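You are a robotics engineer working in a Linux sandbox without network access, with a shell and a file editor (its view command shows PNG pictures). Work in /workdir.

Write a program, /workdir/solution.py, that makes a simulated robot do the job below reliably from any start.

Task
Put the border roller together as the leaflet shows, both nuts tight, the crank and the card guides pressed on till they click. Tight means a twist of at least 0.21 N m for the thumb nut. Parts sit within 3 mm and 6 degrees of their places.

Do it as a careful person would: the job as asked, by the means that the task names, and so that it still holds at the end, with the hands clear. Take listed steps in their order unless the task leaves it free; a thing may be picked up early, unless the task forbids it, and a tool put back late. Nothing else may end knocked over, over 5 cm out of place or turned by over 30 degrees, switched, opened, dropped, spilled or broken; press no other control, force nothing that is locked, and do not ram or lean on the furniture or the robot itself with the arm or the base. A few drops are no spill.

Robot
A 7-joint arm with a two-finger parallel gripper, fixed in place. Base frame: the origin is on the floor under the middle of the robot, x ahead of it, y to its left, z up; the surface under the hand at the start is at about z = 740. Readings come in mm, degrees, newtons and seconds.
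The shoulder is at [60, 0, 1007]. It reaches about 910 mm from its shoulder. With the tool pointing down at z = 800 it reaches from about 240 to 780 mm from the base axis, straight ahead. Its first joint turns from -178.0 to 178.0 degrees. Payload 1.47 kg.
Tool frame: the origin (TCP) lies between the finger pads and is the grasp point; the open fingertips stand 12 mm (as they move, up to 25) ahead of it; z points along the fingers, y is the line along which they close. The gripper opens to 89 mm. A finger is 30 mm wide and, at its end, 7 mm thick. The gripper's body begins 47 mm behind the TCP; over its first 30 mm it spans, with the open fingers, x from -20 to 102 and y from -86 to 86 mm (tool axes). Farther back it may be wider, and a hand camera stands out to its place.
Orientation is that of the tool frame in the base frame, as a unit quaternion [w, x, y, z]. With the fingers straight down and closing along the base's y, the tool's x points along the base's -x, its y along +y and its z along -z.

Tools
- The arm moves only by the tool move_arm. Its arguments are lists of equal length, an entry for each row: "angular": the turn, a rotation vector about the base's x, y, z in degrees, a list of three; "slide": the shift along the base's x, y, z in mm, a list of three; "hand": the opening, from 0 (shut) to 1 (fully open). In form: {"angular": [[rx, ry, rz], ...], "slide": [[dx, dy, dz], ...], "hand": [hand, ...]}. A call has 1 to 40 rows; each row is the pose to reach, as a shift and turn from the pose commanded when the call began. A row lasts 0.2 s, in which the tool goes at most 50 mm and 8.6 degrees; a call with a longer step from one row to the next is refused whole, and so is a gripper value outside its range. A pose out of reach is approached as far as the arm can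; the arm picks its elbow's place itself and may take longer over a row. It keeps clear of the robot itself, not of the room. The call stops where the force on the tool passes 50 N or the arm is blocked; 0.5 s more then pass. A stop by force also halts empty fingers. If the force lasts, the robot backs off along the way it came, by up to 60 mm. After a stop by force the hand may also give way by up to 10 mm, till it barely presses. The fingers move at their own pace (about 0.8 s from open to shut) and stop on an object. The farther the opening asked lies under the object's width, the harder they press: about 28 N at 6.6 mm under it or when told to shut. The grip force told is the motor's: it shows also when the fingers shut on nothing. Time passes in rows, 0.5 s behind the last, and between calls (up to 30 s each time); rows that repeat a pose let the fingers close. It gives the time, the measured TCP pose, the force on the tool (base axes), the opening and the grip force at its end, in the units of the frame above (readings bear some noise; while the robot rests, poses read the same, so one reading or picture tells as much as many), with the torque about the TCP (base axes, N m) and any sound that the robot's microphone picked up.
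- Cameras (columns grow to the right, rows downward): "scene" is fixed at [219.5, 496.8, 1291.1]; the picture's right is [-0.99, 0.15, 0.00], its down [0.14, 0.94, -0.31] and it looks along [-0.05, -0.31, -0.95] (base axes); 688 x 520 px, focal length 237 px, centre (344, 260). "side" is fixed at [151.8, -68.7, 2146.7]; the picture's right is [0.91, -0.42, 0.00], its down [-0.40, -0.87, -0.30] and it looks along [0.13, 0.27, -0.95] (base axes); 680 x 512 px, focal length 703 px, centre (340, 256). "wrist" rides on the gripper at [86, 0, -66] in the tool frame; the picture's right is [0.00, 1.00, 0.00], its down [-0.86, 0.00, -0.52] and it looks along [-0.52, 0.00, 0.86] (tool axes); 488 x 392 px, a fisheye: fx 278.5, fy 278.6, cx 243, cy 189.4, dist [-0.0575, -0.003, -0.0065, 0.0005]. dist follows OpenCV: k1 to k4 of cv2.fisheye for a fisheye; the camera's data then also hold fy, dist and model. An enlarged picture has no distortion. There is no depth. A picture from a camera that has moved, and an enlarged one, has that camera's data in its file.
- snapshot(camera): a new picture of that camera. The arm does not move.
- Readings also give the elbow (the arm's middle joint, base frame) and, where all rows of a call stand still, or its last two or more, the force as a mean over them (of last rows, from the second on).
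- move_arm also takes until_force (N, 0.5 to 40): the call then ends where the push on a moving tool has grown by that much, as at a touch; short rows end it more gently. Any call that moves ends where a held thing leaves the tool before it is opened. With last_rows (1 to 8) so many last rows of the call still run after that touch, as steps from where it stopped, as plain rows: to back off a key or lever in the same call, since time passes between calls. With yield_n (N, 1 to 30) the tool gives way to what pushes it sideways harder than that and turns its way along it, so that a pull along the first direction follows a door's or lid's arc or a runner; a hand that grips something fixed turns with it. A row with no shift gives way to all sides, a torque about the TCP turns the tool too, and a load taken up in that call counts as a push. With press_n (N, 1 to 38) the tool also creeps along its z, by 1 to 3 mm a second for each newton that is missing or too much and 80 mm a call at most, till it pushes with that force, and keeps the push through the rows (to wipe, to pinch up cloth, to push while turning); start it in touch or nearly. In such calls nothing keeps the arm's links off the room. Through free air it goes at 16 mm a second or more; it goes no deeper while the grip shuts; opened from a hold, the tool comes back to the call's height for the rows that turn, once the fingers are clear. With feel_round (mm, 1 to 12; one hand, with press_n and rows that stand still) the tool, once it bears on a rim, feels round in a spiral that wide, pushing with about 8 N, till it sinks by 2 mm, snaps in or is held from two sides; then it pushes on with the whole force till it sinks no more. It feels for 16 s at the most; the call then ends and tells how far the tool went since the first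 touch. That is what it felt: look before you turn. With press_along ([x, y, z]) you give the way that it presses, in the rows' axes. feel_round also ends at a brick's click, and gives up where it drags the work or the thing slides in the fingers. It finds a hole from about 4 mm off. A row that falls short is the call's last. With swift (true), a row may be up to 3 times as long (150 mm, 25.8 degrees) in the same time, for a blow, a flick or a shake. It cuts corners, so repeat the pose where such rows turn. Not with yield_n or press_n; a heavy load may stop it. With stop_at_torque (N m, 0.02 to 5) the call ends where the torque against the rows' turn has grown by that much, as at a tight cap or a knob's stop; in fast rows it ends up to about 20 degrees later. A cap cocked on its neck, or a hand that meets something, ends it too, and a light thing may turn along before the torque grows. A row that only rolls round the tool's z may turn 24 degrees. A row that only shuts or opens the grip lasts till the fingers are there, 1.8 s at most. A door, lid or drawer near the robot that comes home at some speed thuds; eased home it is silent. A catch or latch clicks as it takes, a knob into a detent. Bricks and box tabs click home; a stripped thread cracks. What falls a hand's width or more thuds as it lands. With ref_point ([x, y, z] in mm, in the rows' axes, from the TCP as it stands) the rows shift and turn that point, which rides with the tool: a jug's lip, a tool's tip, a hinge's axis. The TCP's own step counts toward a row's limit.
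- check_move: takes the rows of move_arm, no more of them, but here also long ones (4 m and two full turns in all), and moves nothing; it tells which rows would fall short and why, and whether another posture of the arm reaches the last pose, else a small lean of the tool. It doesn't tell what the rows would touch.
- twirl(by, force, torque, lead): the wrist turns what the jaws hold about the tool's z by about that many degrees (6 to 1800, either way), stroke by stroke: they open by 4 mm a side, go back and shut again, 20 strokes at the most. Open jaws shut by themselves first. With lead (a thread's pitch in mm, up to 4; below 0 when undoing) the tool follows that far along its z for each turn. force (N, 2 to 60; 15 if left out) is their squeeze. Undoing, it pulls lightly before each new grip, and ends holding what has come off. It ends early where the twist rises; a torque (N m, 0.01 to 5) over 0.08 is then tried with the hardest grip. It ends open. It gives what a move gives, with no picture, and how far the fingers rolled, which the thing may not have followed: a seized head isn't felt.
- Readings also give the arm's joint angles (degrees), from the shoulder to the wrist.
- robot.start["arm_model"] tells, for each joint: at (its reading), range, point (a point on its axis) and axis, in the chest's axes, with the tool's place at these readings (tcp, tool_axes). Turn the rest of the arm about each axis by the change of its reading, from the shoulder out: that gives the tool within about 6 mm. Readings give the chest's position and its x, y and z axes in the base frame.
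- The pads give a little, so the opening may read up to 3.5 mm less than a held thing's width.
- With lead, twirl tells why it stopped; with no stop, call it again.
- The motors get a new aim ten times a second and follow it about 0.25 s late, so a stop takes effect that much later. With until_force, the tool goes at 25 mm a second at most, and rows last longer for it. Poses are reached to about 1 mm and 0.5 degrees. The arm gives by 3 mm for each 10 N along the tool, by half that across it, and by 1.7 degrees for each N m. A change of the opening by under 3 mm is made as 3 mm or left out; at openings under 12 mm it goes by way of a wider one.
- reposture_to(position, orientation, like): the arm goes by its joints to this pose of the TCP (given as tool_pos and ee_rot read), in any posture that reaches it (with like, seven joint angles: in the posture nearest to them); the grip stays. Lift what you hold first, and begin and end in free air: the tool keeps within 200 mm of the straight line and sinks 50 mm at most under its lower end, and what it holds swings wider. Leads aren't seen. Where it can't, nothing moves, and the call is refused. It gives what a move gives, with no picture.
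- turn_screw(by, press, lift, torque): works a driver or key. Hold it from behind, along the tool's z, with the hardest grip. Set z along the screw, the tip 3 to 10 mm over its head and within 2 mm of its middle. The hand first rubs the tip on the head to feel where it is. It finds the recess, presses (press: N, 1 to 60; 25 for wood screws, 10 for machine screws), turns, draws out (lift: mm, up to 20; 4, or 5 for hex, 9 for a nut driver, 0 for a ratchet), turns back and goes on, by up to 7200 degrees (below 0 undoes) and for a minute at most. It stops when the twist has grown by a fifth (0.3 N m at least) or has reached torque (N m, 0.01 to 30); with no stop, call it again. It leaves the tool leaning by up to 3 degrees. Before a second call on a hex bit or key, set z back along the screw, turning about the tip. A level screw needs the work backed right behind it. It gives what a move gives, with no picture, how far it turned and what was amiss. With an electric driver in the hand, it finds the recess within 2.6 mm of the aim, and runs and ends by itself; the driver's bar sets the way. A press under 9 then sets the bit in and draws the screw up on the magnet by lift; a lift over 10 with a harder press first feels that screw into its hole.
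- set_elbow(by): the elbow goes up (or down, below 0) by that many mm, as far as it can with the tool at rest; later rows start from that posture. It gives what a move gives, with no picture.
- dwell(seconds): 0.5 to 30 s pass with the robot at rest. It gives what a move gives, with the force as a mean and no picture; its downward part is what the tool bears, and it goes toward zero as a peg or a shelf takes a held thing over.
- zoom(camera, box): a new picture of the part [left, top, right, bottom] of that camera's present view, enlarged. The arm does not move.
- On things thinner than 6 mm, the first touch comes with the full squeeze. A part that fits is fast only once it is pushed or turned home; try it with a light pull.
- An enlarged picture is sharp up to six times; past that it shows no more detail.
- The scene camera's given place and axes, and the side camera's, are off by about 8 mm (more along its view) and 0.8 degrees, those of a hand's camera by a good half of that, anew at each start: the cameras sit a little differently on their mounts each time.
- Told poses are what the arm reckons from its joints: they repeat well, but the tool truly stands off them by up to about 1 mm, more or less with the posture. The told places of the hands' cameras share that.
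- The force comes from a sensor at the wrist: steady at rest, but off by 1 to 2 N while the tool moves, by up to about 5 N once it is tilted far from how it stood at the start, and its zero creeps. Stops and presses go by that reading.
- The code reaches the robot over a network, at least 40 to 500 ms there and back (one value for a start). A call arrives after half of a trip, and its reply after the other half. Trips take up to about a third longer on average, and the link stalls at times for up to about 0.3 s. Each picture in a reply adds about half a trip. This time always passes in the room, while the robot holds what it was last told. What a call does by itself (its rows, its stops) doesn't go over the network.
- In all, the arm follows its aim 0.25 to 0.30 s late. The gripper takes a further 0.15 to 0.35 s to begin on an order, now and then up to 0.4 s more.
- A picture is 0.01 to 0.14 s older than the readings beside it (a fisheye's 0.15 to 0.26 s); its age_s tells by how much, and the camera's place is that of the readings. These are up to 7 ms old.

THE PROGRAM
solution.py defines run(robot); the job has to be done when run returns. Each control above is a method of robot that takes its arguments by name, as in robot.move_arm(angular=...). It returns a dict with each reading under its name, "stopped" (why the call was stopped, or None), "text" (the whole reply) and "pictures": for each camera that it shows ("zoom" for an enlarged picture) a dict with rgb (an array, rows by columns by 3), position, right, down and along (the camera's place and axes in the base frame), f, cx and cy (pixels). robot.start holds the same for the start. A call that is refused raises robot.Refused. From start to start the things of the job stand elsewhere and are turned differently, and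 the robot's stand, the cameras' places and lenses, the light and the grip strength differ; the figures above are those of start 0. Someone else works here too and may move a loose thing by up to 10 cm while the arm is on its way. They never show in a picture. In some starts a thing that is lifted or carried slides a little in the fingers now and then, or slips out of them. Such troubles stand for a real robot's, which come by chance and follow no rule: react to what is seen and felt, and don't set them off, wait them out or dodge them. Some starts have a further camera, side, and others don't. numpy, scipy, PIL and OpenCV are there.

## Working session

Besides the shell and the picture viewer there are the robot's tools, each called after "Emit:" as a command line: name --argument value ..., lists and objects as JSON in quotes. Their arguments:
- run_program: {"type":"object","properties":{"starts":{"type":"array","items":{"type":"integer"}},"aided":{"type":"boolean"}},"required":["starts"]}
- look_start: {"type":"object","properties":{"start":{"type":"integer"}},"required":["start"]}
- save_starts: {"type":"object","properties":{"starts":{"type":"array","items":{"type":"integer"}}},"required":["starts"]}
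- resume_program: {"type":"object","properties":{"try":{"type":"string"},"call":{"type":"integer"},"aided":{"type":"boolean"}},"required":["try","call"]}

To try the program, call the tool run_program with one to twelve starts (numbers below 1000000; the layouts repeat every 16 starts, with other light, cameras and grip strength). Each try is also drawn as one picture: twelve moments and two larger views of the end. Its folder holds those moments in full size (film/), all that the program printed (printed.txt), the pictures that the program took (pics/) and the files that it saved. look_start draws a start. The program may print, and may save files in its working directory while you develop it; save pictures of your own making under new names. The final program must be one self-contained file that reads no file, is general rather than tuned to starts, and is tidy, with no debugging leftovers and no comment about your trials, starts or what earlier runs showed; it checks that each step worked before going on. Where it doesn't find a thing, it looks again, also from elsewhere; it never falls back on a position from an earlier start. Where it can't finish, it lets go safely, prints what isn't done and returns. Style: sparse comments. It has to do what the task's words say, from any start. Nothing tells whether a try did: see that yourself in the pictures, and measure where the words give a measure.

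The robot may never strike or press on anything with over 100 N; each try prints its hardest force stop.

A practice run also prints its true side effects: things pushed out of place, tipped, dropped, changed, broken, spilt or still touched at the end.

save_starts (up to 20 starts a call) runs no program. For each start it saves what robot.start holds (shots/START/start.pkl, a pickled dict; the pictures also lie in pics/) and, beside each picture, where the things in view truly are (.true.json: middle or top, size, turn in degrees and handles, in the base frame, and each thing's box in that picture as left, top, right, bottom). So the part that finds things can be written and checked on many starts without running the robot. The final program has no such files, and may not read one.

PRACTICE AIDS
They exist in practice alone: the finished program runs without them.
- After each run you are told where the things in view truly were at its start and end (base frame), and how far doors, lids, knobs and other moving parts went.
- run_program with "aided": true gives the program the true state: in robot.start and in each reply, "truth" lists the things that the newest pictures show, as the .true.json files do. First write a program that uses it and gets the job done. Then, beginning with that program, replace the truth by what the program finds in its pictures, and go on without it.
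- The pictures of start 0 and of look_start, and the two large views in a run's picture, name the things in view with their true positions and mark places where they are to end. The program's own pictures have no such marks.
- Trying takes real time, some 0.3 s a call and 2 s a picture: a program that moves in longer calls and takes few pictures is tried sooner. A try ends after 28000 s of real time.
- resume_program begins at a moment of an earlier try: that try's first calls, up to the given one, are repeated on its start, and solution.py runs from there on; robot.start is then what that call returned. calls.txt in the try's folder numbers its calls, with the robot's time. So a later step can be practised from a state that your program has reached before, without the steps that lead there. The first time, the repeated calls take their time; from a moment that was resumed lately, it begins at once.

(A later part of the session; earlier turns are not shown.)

```bash
cd /workdir/dev; cat p6_bench.py; tail -30 /workdir/runs/051_start211/log.txt 2>/dev/null | cut -c1-220; ls /workdir/runs/051_start211
```

```text
# ---------------------------------------------------------------- the bench: what lies where, and free ways

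WIDE = (118, 50, 368, 300)
ROUNDS = ([(-270, -250), (-270, -40), (0, -90), (270, -40), (270, -250), (0, -290)],
          [(440, -280), (420, 0), (140, -60), (140, -260), (-140, -260), (-140, -60), (-420, 0), (-440, -280)])
LEVELS = ([(0, 900), (110, 700), (160, 680), (182, 660)], [(160, 560), (220, 620), (220, 500), (300, 440)])
SAFE_DEPTH = 250


class Bench:
    def __init__(self, robot):
        self.arm = Arm(robot)
        self.floor, self.base, self.leaflet = 740 + MAT, None, None
        self.things, self.clutter, self.mounted, self.charts = [], [], [], []
        self.held = None

    def fixed(self):
        items = [(kind.shape, self.base @ T) for kind, T in self.mounted]
        return items + [(shape, T) for shape, T in ((BASE.shape, self.base), (LEAFLET, self.leaflet)) if T is not None]

    def in_hand(self):
        return [(self.held.kind.shape, self.arm.T @ self.held.T)] if self.held else []

    def obstacles(self, but=None, clutter=True):
        things = [(thing.kind.shape, thing.T) for thing in self.things if thing is not but and thing.sure]
        return things + self.fixed() + self.clutter * clutter

    def clear(self, T, width, margin, obstacles, load=None, floor=None):
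        """Whether the hand, and what it holds, keeps a margin from the floor and the obstacles."""
        points = apply(T, hand(width).skin)
        if points[:, 2].min() < (self.floor + margin if floor is None else floor):
            return False
        if load is not None:
            points = np.vstack([points, apply(T @ load.T, load.kind.shape.skin)])
        return not touching(points, obstacles, margin)

    def postures(self, poses):
        """Joint angles for tool poses, and how awkward each is (infinite if out of the question)."""
        kin = self.arm.kin
        q, reached = kin.solve(poses)
        room = np.minimum(q - kin.range[:, 0], kin.range[:, 1] - q).min(1)
        cost = np.abs(q[:, 2]) / 20 + np.maximum(0, 30 - room) / 6 + np.maximum(0, -15 - q[:, 1]) / 6
        cost += np.maximum(0, 50 - q[:, 3]) / 6
        for i, joints in enumerate(kin.forward(q)[1]):
            elbow, wrist, flange = joints[3], joints[5], apply(poses[i], -200 * Z)
            links = np.vstack([np.linspace(elbow, wrist, 8), np.linspace(wrist, flange, 3)])
            if not reached[i] or room[i] < 7 or links[:, 2].min() < self.floor + 90 or not self.roomy(links):
                cost[i] = np.inf
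        return q, cost

    def easiest(self, poses, lifts, allowed, extra=0.0):
        """Of tool poses, the one of least cost that is reachable and allowed at all these heights over it."""
        if not len(poses):
            return None, np.inf
        lifted = [[shifted(T, lift * Z) for lift in lifts] for T in poses]
        cost = self.postures([T for row in lifted for T in (row[0], row[-1])])[1].reshape(-1, 2).max(1) + extra
        for i in np.argsort(cost):
            if np.isfinite(cost[i]) and all(allowed(T) for T in lifted[i]):
                return poses[i], cost[i]
        return None, np.inf

    def roomy(self, links):
        if self.leaflet is None:
            return True
        local = apply(inv(self.leaflet), links)
        return np.abs(local[:, 0]).max() < 500 and not LEAFLET.touches(local, 65)

    def exposure(self, points):
        """How far points lie out in the strip along the front edge, where a thing that falls may leave the bench."""
        return np.maximum(0, -SAFE_DEPTH - apply(inv(self.leaflet), points)[..., 1])

    def route(self, start, joints, goal, width, load, obstacles):
        """A free way, if there is one: poses, each with joint angles where the arm is to swing there."""
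        kin = self.arm.kin

        def free(path, margin):
            return all(self.clear(P, width, margin, obstacles, load) for P in path)

        def straight(A, B):
            far, turned = apart(A, B)
            n = int(max(far / 12, turned / 4)) + 1
            return free([between(A, B, i / n) for i in range(1, n)], 2)

        def swing_path(qa, qb):
            n = int(np.abs((qb - qa) * [3, 3, 2, 2, 1, 1, 1]).max() / 8) + 2
            return kin.forward(np.linspace(qa, qb, n))[0]

        def out(T):
            return np.linalg.norm((T[:3, 3] - kin.shoulder)[:2])

        def via(T, height, nearest, farthest):
            outward = unit((T[:3, 3] - kin.shoulder) * [1, 1, 0]) * (np.clip(out(T), nearest, farthest) - out(T))
            return shifted(T, outward + Z * max(0, height - T[2, 3]))

        def ways():
            inward = 0 if load is None else min(self.exposure((start @ load.T)[:3, 3]), 80)
            for levels, arched in product(LEVELS, (False, True)):
                for (height, radius), by in product(levels, (inward, 0) if inward > 15 else (0,)):
                    A, B = shifted(start, by * self.leaflet[:3, 1]) if by else start, goal
                    A, B = (via(T, self.floor + height, 300, radius) if height else T for T in (A, B))
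                    ((qa,), (reached,)), ((qb,), (cost,)) = kin.solve([A], joints), self.postures([B])
                    stops, reached = [(B, qb)], reached or not (height or by)
                    if arched and reached:
                        halfway = kin.forward([(qa + qb) / 2])[0][0]
                        M = via(halfway, max(A[2, 3], B[2, 3]) + 15, (out(A) + out(B)) / 2, 900)
                        (qm,), (reached,) = kin.solve([M], (qa + qb) / 2)
                        stops.insert(0, (M, qm))
                    if reached and np.isfinite(cost) and straight(start, A) and straight(B, goal):
                        path = np.vstack([swing_path(*pair) for pair in pairwise([qa] + [q for _, q in stops])])
                        if free(path, 15):
                            yield [(A, None)] * (reach(A, start) > 1) + stops + [(goal, None)], path

        (q,), (cost,) = self.postures([goal])
        if not np.isfinite(cost):
            return None
        if np.abs(q - joints).max() < 25 and straight(start, goal):
            return [(goal, None)]
        first = None
        for way, path in ways():
            if load is None:
                return way
            exposure = self.exposure((np.array([start, goal, *path]) @ load.T)[:, :3, 3])
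            if exposure.max() < exposure[:2].max() + 20:
                return way
            first = first or way
        return first

    def travel(self, goal, opening=None):
        arm = self.arm
        if opening is not None:
            arm.jaws(opening)
        way = self.route(arm.T, arm.joints, goal, arm.width, self.held, self.obstacles())
        if way is None:
            raise Mishap('there is no free way')
        for T, joints in way:
            if joints is None:
                arm.go(T)
            else:
                arm.swing_to(T, joints)

    def vantage(self, point, distance, yaw, elevation):
        """The reachable pose nearest to the one asked for from which the camera looks at a point."""
        options = list(product((0, 30, -30, 60, -60, 100, -100, 140, -140, 180), (0, 15, -15, 30, -30), (0, 80)))
        options = [o for o in options if 35 <= elevation + o[1] <= 110]
        obstacles = self.obstacles()
        poses = [self.arm.aim(point, distance + d, yaw + y, elevation + e) for y, e, d in options]
        T, _ = self.easiest(poses, (0,), lambda T: self.clear(T, FULL_WIDTH, 18, obstacles, self.held),
                            [abs(y) / 30 + abs(e) / 10 + d / 25 for y, e, d in options])
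        if T is None:
            raise Mishap('a place cannot be looked at')
        return T

    def bearing(self, point):
        return heading(point - self.arm.kin.shoulder)

    def overlook(self, point, distance=400):
        self.travel(self.vantage(point, distance, self.bearing(point) + 180, 95))

    def find_base(self, attempt):
        """Look down on the bench, first where the fixed camera shows purple, until the base is seen."""
        arm = self.arm
        scene = View(arm.robot.start['pictures']['scene'])
        h, s, v = cv2.split(cv2.cvtColor(cv2.GaussianBlur(scene.rgb, (0, 0), 1).astype(np.float32), cv2.COLOR_RGB2HSV))
        purple = np.argwhere((h > 258) & (h < 330) & (s > 0.25) & (v > 25))[:, ::-1]
        first = self.bearing(np.median(scene.onto(purple, self.floor), axis=0) if len(purple) > 50 else arm.T[:3, 3])
        for aside, out in ((0, 490), (0, 580), (25, 530), (-25, 530), (55, 490), (-55, 490)):
            point = np.r_[arm.kin.shoulder[:2], self.floor] + rot(Z, first + aside) @ [out, 0, 0]
            self.overlook(point)
            chart = Chart(arm.view(), self.floor)
            self.leaflet = chart.find_leaflet(arm.kin.shoulder, first + aside)
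            bases = [] if self.leaflet is None else chart.find(BASE, 0.12)
            for base in sorted(bases, key=lambda base: -base.merit):
                x, y, _ = apply(inv(self.leaflet), base.middle)
                starts = [base.raised(chart.view, rise) for rise in (0, -8, 8, -16, 16)]
                share = max(fit([chart.view], BASE.shape, T, (5, 5, 5, 1, 1, 3))[1] for T in starts)
                if abs(x) < 350 and -420 < y < -50 and share > 0.52 - 0.06 * attempt:
                    self.base = base.T
                    return chart.view
        raise Mishap('the base is not to be seen')

    def gauge(self, views, span, floor=None):
        """Bring the camera's mounting, the base's pose and the views' frames up to what the views show of the base."""
        fits = [search([view], BASE.shape, self.base, (10, 10, 6, 1, 1, 3), span) for view in views]
        good = [(view, T) for view, (T, share) in zip(views, fits) if share > 0.55]
        if len(good) < 4:
            raise Mishap('the base was not seen well')
        mount, T, error = calibrate(*zip(*good), self.arm.mount, floor)
        log('cal', [round(f[1], 2) for f in fits], mount, T[:3, 3], error)
        if error > 0.45:
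            raise Mishap('the views of the base do not agree')
        self.arm.mount, self.base = mount, T
        for view in views:
            view.frame = view.mounted(mount)

    def calibrate(self, attempt):
        """Find the base and measure it, with the camera's mounting, from near and far; returns the far views."""
        arm, near, first = self.arm, [], self.find_base(attempt)
        for yaw, elevation in ((180, 90), (110, 52), (40, 70), (250, 52), (320, 75), (200, 60)):
            middle = apply(self.base, 35 * Z)
            self.travel(self.vantage(middle, 270, self.bearing(middle) + yaw + 15 * attempt, elevation))
            near.append(arm.view_of(apply(self.base, BASE.shape.vertices), 12))
        self.gauge(near, 12)
        floor, far = self.touch_deck() - DECK, self.pass_over(0)
        self.gauge(near + far, 5, floor)
        first.frame = first.mounted(arm.mount)
        leaflet = Chart(first, floor).find_leaflet(arm.kin.shoulder, heading(self.leaflet[:, 1]))
        self.leaflet = self.leaflet if leaflet is None else leaflet
        T = max((fit(near, BASE.shape, self.base @ turn(Z, yaw), (1, 1, 1, 0.2, 0.2, 0.5), 1.5) for yaw in (0, 180)),
                key=lambda f: f[1])[0]
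        self.floor, self.base = floor, pose([*T[:2, 3], floor], rot(Z, heading(T[:, 0])))
        return far

    def touch_deck(self):
        """The height of the base's top, felt with the shut fingers."""
        arm, frame = self.arm, pose(self.base[:3, 3], rot(Z, heading(self.base[:, 0])))
        poses = [frame @ grip_pose((0, i * 62, DECK + 8), j * X, -Z, 0, 0) for i in SIDES for j in SIDES]
        above, _ = self.easiest(poses, (0, 60, 110), lambda T: self.clear(T, 0, 4, self.obstacles()))
        if above is None:
            raise Mishap('the base is out of reach')
        self.travel(shifted(above, 110 * Z))
        arm.jaws(0)
        arm.go(shifted(above, 25 * Z))
        if not arm.feel(-50 * Z, 2, 1.5):
            raise Mishap('the base was not felt')
        height = arm.T[2, 3] - finger_reach(0)
        arm.rise(110)
        arm.jaws(FULL_WIDTH)
        return height

    def check_base(self, span=3.0):
        """Measure the base from where the arm stands; returns whether it is about where it was."""
        view = self.arm.view_of(apply(self.base, BASE.shape.vertices), 5)
        loose = (span, span, 0.1, 0.03, 0.03, span / 3)

        def measure(T, span):
            screens = [(kind.shape, T @ place) for kind, place in self.mounted] + self.in_hand()
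            return fit([view], BASE.shape, T, loose, span, screens)

        T, share = measure(self.base, span)
        if share < 0.75:
            parts = [apply(place, solid) for kind, place in self.mounted for solid in kind.shape.solids]
            whole = Shape(BASE.shape.solids + parts, BASE.shape.lines)
            starts = [T] + [self.base @ pose(shift) for far in (4, 8, 13, 19) for shift in ring(far, 0, n=8)]
            moved, other = max((fit([view], whole, P, loose, 3, self.in_hand()) for P in starts), key=lambda f: f[1])
            if other > 0.45 and (share < 0.5 or reach(moved, T) > 2):
                T, share = max(measure(moved, 1.5), (moved, min(other, 0.5)), key=lambda f: f[1])
        log('base', round(share, 2), offset(self.base, T))
        note(BASE, [view], T, 'base')
        if share > 0.45:
            self.base = pose([*T[:2, 3], self.floor], rot(Z, heading(T[:, 0])))
        return share > 0.45

    def refind_base(self):
        """Look down on the base, and for it if it was moved."""
        for aside in (0, 60, -60):
            self.travel(self.vantage(apply(self.base, 20 * Z), 370, self.bearing(self.base[:3, 3]) + 180 + aside, 85))
            if self.check_base(5):
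                return
            was = self.base
            for base in Chart(self.arm.view(), self.floor, self.in_hand()).find(BASE):
                T = min((base.T @ turn(Z, yaw) for yaw in (0, 180)), key=lambda T: apart(T, was)[1])
                self.base = pose([*T[:2, 3], self.floor], rot(Z, heading(T[:, 0])))
                if self.check_base(10) and self.check_base():
                    return
            self.base = was
        raise Mishap('the base is not to be seen')

    def pass_over(self, attempt):
        """Views of the whole bench, from other places at each attempt."""
        views = []
        self.arm.jaws(FULL_WIDTH)
        for place in ROUNDS[attempt % 2]:
            self.overlook(apply(self.leaflet, [*place, 0]), 380 - 25 * (attempt % 3))
            views.append(self.arm.view(WIDE))
        return views

    def survey(self, views):
        """List afresh the loose parts that views of the whole bench show."""
        self.leaflet, self.things, self.clutter, found = fit_leaflet(views, self.leaflet), [], [], []
        self.charts = [Chart(view, self.floor, self.fixed()) for view in views]
        for chart in self.charts:
            found += self.detect(chart)
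            self.note_clutter(chart)
        self.take_stock(found)

    def shows_colour(self, view, kind, T):
        return colour_share(view, kind, T, self.fixed(), np.median([chart.grey for chart in self.charts], axis=0))

    def wanted(self, kind):
        return KIT[kind] - sum(mounted is kind for mounted, _ in self.mounted)

    def detect(self, chart, kinds=KIT):
        return [thing for kind in kinds if self.wanted(kind) for thing in chart.find(kind)]

    def take_stock(self, found):
        """Add the best of overlapping finds to the list of things."""
        for thing in sorted(found, key=lambda thing: -thing.merit * thing.kind.shape.radius ** 0.3):
            others = [(other.kind.shape, other.T) for other in self.things]
            core = (thing.middle + 3 * apply(thing.T, thing.kind.shape.skin)) / 4
            if not touching(core, others, 0) and self.within_reach(thing.middle):
                thing.sure = sum(other.kind is thing.kind for other in self.things) < self.wanted(thing.kind)
                self.things.append(thing)

    def within_reach(self, point):
        return 170 < np.linalg.norm((point - self.arm.kin.shoulder)[:2]) < 950

    def note_clutter(self, chart):
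        """Wooden things, the roller cradle among them, are obstacles."""
        wood = closed(cv2.morphologyEx(chart.masks['wood'], cv2.MORPH_OPEN, disc(2)), 8)
        for contour in cv2.findContours(wood, cv2.RETR_EXTERNAL, cv2.CHAIN_APPROX_SIMPLE)[0]:
            frame = cv2.minAreaRect(contour)
            if 20 < min(frame[1]) and max(frame[1]) < 170 and cv2.contourArea(contour) > 900:
                corners = chart.place(cv2.approxPolyDP(cv2.convexHull(contour), 1, True)[:, 0])
                height = 28 if min(frame[1]) > 60 else 13
                self.clutter.append((Shape([np.vstack([corners - 10 * Z, corners + (height - 10) * Z])]), np.eye(4)))
   342 held [-1.21  0.73 -0.23  0.    0.07 -0.02] 0.99 0.97 [-1.42  0.77 -0.15  0.    1.74 -0.01]
   344 laid -0.07
   351 examine card guide [0.93, 0.94] (0, 0.0) [173.74 539.65 753.14]
   357 take 0 1.0 [ 0.01 -0.51  1.11 -0.49  0.01 -0.  ] [172.55 539.8  753.15]
   361 gripped 13.7 [-0.06  0.18  0.15 -0.01 -0.1  -0.07]
   363 STOP reposture_to the held thing left the tool; the commanded pose is now the measured one [217.0, 483.8, 819.8] 0.0
   363 MISHAP the part slipped out of the fingers ['mount', 'bring', 'travel', 'travel', 'swing_to', 'call']
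   370 base 0.74 [-0.1   0.58 -0.01  0.    0.   -0.21]
   376 examine card guide [1.0, 1.0] (0, 0.0) [209.11 493.34 753.14]
   381 take 0 1.0 [ 0.   -0.45  0.54  0.94  0.   -0.  ] [208.41 493.61 753.15]
   385 gripped 13.7 [0.19 0.7  0.09 0.06 0.09 0.19]
   389 held [-0.33  0.51 -0.05  0.    0.02 -0.02] 0.98 0.99 [-0.48  0.53  0.09  0.    0.11 -0.04]
   391 laid -0.46
   398 examine card guide [0.93, 0.93] (0, 1.9968084613989917e-05) [188.62 525.45 753.14]
   404 take 0 0.99 [ 0.01 -0.86  0.65 -0.6   0.01 -0.  ] [187.66 525.07 753.15]
   409 gripped 13.7 [ 0.02  0.38 -0.15  0.25  0.01  0.06]
   415 held [-0.4   0.18 -0.13 -0.   -0.02  0.02] 0.85 0.81 [-0.58  0.27 -0.09 -0.01  1.72  0.01]
   416 base 0.57 [-0.03 -0.72  0.02 -0.   -0.   -0.02]
   417 play 0.75 [-0.07 -0.12  0.13 -0.   -0.01  0.02]
   418 hover 0 [ 0.36  0.25 -0.17 -0.14 -0.17  0.08]
   419 seat 0.09 [0.7 0.9 2.1] []
   422 sits None 1.0 1.0 [-0.08 -0.45  0.  ] 0.2
   429 press 0.3 ['snap']
STEP 6 card guide 431 199
   437 examine card guide [1.0, 1.0] (0, 9.430238149809192e-06) [386.57 518.22 753.14]
   443 take 0 0.98 [ 0.01 -0.27  0.54  0.17  0.01 -0.  ] [385.96 518.26 753.15]
   447 gripped 13.7 [ 0.04 -0.19  0.59 -0.14 -0.01  0.19]
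   450 DROP card guide [ -18.58 -175.31  142.18] [ -9.09   6.08 142.18]
   450 MISHAP the part slipped out of the fingers ['mount', 'bring', 'travel']
   456 base 0.71 [ 0.01  0.82 -0.04  0.   -0.    0.03]
calls.txt
film
film.png
log.txt
pics
printed.txt
solution.py
start.pkl
state0.pkl
state1.pkl
state2.pkl
state3.pkl
state4.pkl
state5.pkl
state6.pkl
```

```bash
cd /workdir/dev; cat p8_job.py
```

```text
# ---------------------------------------------------------------- the job

TWIST, PITCH = 0.28, 1.25


@dataclass
class Step:
    """A part and its pose on the base.

    entry: how far short of that pose it first meets anything.
    proud: how far short of it the part stands before it is pressed or screwed home.
    """
    kind: Kind
    place: np.ndarray
    entry: float
    proud: float = 0.0

    @property
    def way(self):
        return X if self.kind is CRANK else Z

    def poses(self):
        """The poses, all as good as each other, that the fingers can bring the part to."""
        T = shifted(self.place, self.proud * self.way)
        return [T @ turn(X, 90 * side) for side in SIDES] if self.kind is CRANK else self.kind.variants(T)


def on_posts(kind, x, y, z, proud=0.0):
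    return Step(kind, pose((x, y, z)), POST_TOP - z - proud, proud)


UPPER, LID, AXLE = DECK + BLOCK, DECK + 2 * BLOCK, NOTCH + 5.7
STEPS = [
    *(on_posts(BLOCKS, i * POST_X, 0, DECK) for i in SIDES),
    Step(PLAIN, pose((0, 0, DECK + AXLE)), 12),
    *(Step(kind, pose((0, j * 54, DECK - SLOT)), SLOT) for kind, j in ((FEED, -1), (EXIT, 1))),
    *(Step(GUIDES, pose((x, -54, DECK - SLOT + TABLE)), 3, 2.7) for x, _ in GUIDE_HOLES),
    *(on_posts(BLOCKS, i * POST_X, 0, UPPER) for i in SIDES),
    Step(DOTTED, pose((0, 0, UPPER + AXLE)), 12),
    *(on_posts(PADS, i * POST_X, 0, LID) for i in SIDES),
    on_posts(TOP, 0, 0, LID + PAD),
    *(on_posts(NUTS, i * POST_X, i * POST_Y, LID + PAD + BRIDGE, 8) for i in SIDES),
    Step(CRANK, pose((65, 0, UPPER + AXLE), rot(X, -90)), 16)]


class Job(Handler):
    def __init__(self, robot):
        super().__init__(robot)
        self.brought = self.kept = False

    def way(self, step):
        return self.base[:3, :3] @ step.way

    def place_for(self, step, grip, width):
        """The easiest tool pose that mounts the part with this grip, and its cost."""
        obstacles = self.obstacles() if self.held else self.fixed()
        poses = [self.base @ T @ grip for T in step.poses() if (T @ grip)[2, 2] < 0]
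        return self.easiest(poses, (0, 15, step.entry + 8, step.entry + 30),
                            lambda T: self.clear(T, width + 7, 0.3, obstacles))

    def play(self, kind):
        """How a mounted part stands off its place, in the base's axes."""
        place = next(T for mounted, T in self.mounted if mounted is kind)
        T = self.base @ place
        view = self.arm.view_of(apply(T, rect(86, 44, TABLE) if kind is FEED else along_x(rod(13, 40, 81))), 5)
        screens = [screen for screen in self.fixed() + self.in_hand() if screen[0] is not kind.shape]
        found, share = fit([view], kind.shape, T, (1.5, 1.5, 0.2, 0.1, 0.1, 0.7), 2.5, screens)
        log('play', round(share, 2), offset(T, found))
        note(kind, [view], found, 'play')
        return inv(self.base) @ found @ inv(place) if share > 0.4 else np.eye(4)

    def line_up(self, step, goal, aside):
        """Hold the part just short of its goal on the base; returns the tool pose that takes it there."""
        arm, spin = self.arm, step.kind.spin
        for _ in range(3):
            self.check_held()
            if not self.check_base():
                raise Mishap('the base is not where it was')
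            play = self.play(FEED) if step.kind is GUIDES else self.play(DOTTED) if step.kind is CRANK else np.eye(4)
            if spin is not None:
                R = (inv(self.base) @ arm.T @ self.held.T)[:3, :3]
                goal = pose(goal[:3, 3], swing(R @ spin, goal[:3, :3] @ spin) @ R)
            tool, way = self.base @ play @ goal @ inv(self.held.T), self.way(step)
            sight = (tool @ self.held.T)[:3, 3] - apply(tool, arm.mount[:3])
            tool = shifted(tool, aside * unit(sight - way * (sight @ way)))
            hover = shifted(tool, (step.entry + 6) * way)
            far, turned = apart(arm.T, hover)
            if turned > 25 or not self.clear(tool, arm.width, -0.8, self.fixed()):
                raise Mishap(f'the {step.kind.name} sits badly in the fingers')
            arm.settle(hover)
            if far < 4 and turned < 3:
                break
        return tool

    def bring(self, step):
        """Carry the part to just short of its place; returns the pose on the base that it is to take."""
        arm, way = self.arm, self.way(step)
        tool, _ = self.place_for(step, inv(self.held.T), arm.width)
        if tool is None:
            raise Mishap(f'the {step.kind.name} sits badly in the fingers')
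        hover = shifted(tool, (step.entry + 8) * way)
        above = max(0, self.floor + POST_TOP + 8 - self.held.kind.bottom(hover @ self.held.T))
        self.travel(shifted(hover, above * Z))
        if above > 1 and arm.feel(-above * Z, 6):
            raise Mishap('something is in the way')
        return inv(self.base) @ tool @ self.held.T

    def seat(self, step, goal):
        """Slide the part home, feeling for the way in where it catches."""
        arm = self.arm

        def short():
            return (arm.T[:3, 3] - tool[:3, 3]) @ way

        for aside in (0, 1.2, -1.2, 2.4, -2.4):
            tool, way = self.line_up(step, goal, aside), self.way(step)
            log('hover', aside, offset(tool, shifted(arm.T, -short() * way)))
            arm.feel(-(short() + (1 if step.kind is GUIDES else 3)) * way, 12)
            log('seat', short(), arm.force, arm.sounds)
            if short() > 1.2 and step.kind is GUIDES:
                arm.feel(-3 * way, 8, 1.5)
                log('again', short(), arm.force)
            elif short() > 2:
                arm.rows([arm.T] * 3, press_n=10, feel_round=2.5, press_along=(-way).tolist())
                log('felt', short(), arm.force, said(arm.reading))
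                if 2 < short() < step.entry - 2:
                    arm.feel(-(short() + 3) * way, 12)
                    log('on', short())
            if short() < {GUIDES: 1.2, NUTS: 2, CRANK: 2}.get(step.kind, 3.5):
                if step.kind is CRANK and 'snap' not in arm.sounds and not arm.feel(-6 * way, 18, 1.5):
                    if 'snap' not in arm.sounds:
                        raise Mishap('the crank met no shaft')
                if arm.force @ way > 4:
                    arm.rows([shifted(arm.T, min(0.25 * arm.force @ way, 3) * way)] * 2)
                return
            arm.line(shifted(arm.T, (step.entry + 8 - short()) * way), 6)
        raise Mishap(f'the {step.kind.name} does not go into its place')

    def press(self, step):
        """Push a guide or the crank home with the shut fingers."""
        arm, way, T = self.arm, self.way(step), self.base @ step.place
        if step.kind is GUIDES:
            poses = [grip_pose(apply(T, 16 * Z), rot(Z, a) @ X, -Z, 0, 0) for a in range(0, 360, 15)]
        else:
            poses = [grip_pose(apply(T, 30 * X), side * way, -Z, 0, 5) for side in SIDES]
        obstacles, back = self.obstacles(), (step.entry + step.proud + 5) * way
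        poses = [shifted(P, back) for P in poses]
        start, _ = self.easiest(poses, (0, 40, 80), lambda P: self.clear(P, 0, 4, obstacles))
        if start is None:
            raise Mishap(f'there is no room to press the {step.kind.name}')
        self.travel(shifted(start, 80 * Z))
        arm.jaws(0)
        arm.go(start)
        arm.settle(start)
        for force in (10, 18, 26):
            arm.feel(-((arm.T[:3, 3] - start[:3, 3] + back) @ way + 10) * way, force, 2.5)
            short = (arm.T[:3, 3] - start[:3, 3] + back) @ way
            log('press', short, arm.sounds)
            if 'snap' in arm.sounds or short < -3:
                break
        arm.line(shifted(arm.T, 10 * way), 5)
        arm.rise(50)
        if 'snap' not in arm.sounds and not -1.5 < short < 1:
            raise Mishap(f'the {step.kind.name} did not click')

    def tighten(self, step):
        """Spin a nut down its post until the twist rises."""
        arm = self.arm
        grip, width = NUTS.grips[0]
        if self.held is None:
            tool, _ = self.place_for(step, grip, width)
            if tool is None:
                raise Mishap('there is no room to turn the thumb nut')
            self.travel(shifted(tool, 30 * Z), width + 12)
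            arm.settle(shifted(tool, 30 * Z))
            arm.feel(-33 * Z, 4)
        home = (self.base @ step.place @ grip)[2, 3]
        self.held = arm.gripped = stopped = None
        for _ in range(6):
            stopped = arm.call('twirl', by=1800, force=20, torque=TWIST, lead=PITCH)
            log('twirl', arm.T[2, 3] - home, said(arm.reading))
            if stopped or arm.T[2, 3] < home - 6:
                break
        arm.opening = arm.width / FULL_WIDTH
        self.let_go(width + 14)
        self.check_base()
        if 'torque asked' not in (stopped or '') or not self.sits(step, near=True, home=True):
            raise Mishap('the thumb nut is not tight')

    def seen_at(self, step, view, lift):
        """The part's pose and the share of its edges found, sought at a distance short of its place."""
        kind, T = step.kind, self.base @ shifted(step.place, lift * step.way)
        starts = [T @ turn(X, a) for a in range(-90, 91, 15)] if kind is CRANK else [T]
        loose = (1.5, 1.5, 2.5, 3, 3, 3)
        return max((fit([view], kind.shape, P, loose, 3, self.fixed()) for P in starts), key=lambda f: f[1])

    def sits(self, step, near, home=False):
        """Whether the part is seen in its place, or ready to be pressed or screwed home."""
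        kind, T = step.kind, self.base @ step.place
        for yaw in ([None] if near else []) + [140, 230, 40]:
            if yaw is not None:
                self.arm.jaws(FULL_WIDTH)
                self.travel(self.vantage(kind.middle(T), 200, self.bearing(T[:3, 3]) + yaw, 55))
            view = self.arm.view_of(apply(T, kind.shape.vertices), 12)
            slack = 0 if home else step.entry - 4 if kind is CRANK else step.proud
            found, share = max((self.seen_at(step, view, lift) for lift in np.arange(0, slack + 2, 4)),
                               key=lambda f: f[1])
            off = apply(inv(self.base), found[:3, 3]) - step.place[:3, 3]
            off -= step.way * np.clip(off @ step.way, 0, slack)
            colour = self.shows_colour(view, kind, found)
            log('sits', yaw, share, colour, off, kind.miss(found, T)[1])
            note(kind, [view], found, 'sits')
            if kind is DOTTED and stub_contrast([view], found) <= max(1, stub_contrast([view], found @ turn(Z, 180))):
                log('stub', stub_contrast([view], found), stub_contrast([view], found @ turn(Z, 180)))
                continue
            outlined = share > (0.58 if kind in (DOTTED, CRANK) else 0.7)
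            coloured = colour > (0.24 if kind in (BLOCKS, CRANK) else 0.6)
            straight = kind is CRANK or kind.miss(found, T)[1] < 5 + slack
            if outlined and coloured and straight and np.linalg.norm(off) < 2.5:
                return True
        return False

    def mount(self, step):
        arm, kind, self.brought = self.arm, step.kind, False
        if self.held is None:
            self.fetch(kind, [self.place_for(step, *grip)[1] for grip in kind.grips])
        goal, self.brought = self.bring(step), True
        arm.sounds.clear()
        self.seat(step, goal)
        if kind is not NUTS:
            self.let_go(arm.width + 7)
            if 'snap' not in arm.sounds and not self.sits(step, near=True):
                raise Mishap(f'the {kind.name} is not in its place')

    def fasten(self, step):
        if step.kind is NUTS:
            self.tighten(step)
        elif step.kind in (GUIDES, CRANK) and 'snap' not in self.arm.sounds:
            self.press(step)

    def get_clear(self, step):
        """Draw back from whatever the hand was at, and see whether it still holds its part."""
        arm = self.arm
        arm.gripped = None
        if self.held:
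            width = arm.width
            arm.rows([arm.T] * 4)
            if min(width, arm.width) < self.held_width - min(6, self.held_width / 2):
                self.held = None
                if arm.width > 4:
                    self.set_down()
            elif step.kind is CRANK and reach(arm.T @ self.held.T, self.base @ step.place) < step.entry + 3:
                arm.feel((step.entry + 5) * self.way(step), 10)
        height = self.floor + POST_TOP + 70 - arm.T[2, 3]
        for _ in range(3):
            if height > 0 and arm.feel(height * Z, 15) and self.held:
                self.held = None
                arm.jaws(arm.width + 10)
            height = min(self.floor + POST_TOP + 68 - arm.T[2, 3], height)
        if self.held:
            arm.gripped = arm.width

    def recover(self, step):
        """Draw back and take stock; returns whether the step's part has come to its place anyhow."""
        arm = self.arm
        where = arm.T[:3, 3]
        self.get_clear(step)
        if not self.held:
            arm.jaws(FULL_WIDTH)
        self.refind_base()
        if self.held:
            self.kept, self.brought = self.brought and not self.kept, False
            if not self.kept:
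                self.put_aside()
            return False
        self.lost_at = where
        if self.brought and self.sits(step, near=False):
            return True
        self.look_round(where)
        if np.linalg.norm((where - self.base[:3, 3])[:2]) < 170:
            self.search_near(step.kind, self.base[:3, 3])
        return False

    def do(self, step):
        """One step of the leaflet, taken up again after mishaps."""
        self.arm.sounds.clear()
        self.searches, self.kept = 0, False
        for attempt in range(12):
            try:
                if not (attempt and self.recover(step)):
                    self.mount(step)
                self.fasten(step)
                self.mounted.append((step.kind, step.place))
                return
            except Mishap as mishap:
                log('MISHAP', mishap, [f.name for f in traceback.extract_tb(mishap.__traceback__)][1:])
                print(f'With the {step.kind.name}: {mishap}.')
        raise Stuck(f'the {step.kind.name} could not be mounted')

    def get_ready(self):
        for attempt in range(4):
            try:
                return self.survey(self.calibrate(attempt))
            except Mishap as mishap:
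                log('MISHAP', mishap)
                print(f'Looking over the bench: {mishap}.')
                self.arm.rise(self.floor + 200 - self.arm.T[2, 3])
        raise Stuck('the bench could not be measured')

    def withdraw(self):
        """Leave the hand empty and well over the bench."""
        arm = self.arm
        if self.held:
            try:
                self.get_clear(STEPS[len(self.mounted)])
                if self.held:
                    self.put_aside()
            except Mishap:
                self.set_down()
        arm.rise(self.floor + 220 - arm.T[2, 3])


def run(robot):
    job = Job(robot)
    try:
        job.get_ready()
        for step in STEPS:
            job.do(step)
        print('The border roller is assembled.')
    except Exception as trouble:
        print(f'Stopped: {trouble}. Not done:', ', '.join(step.kind.name for step in STEPS[len(job.mounted):]))
    job.withdraw()
```

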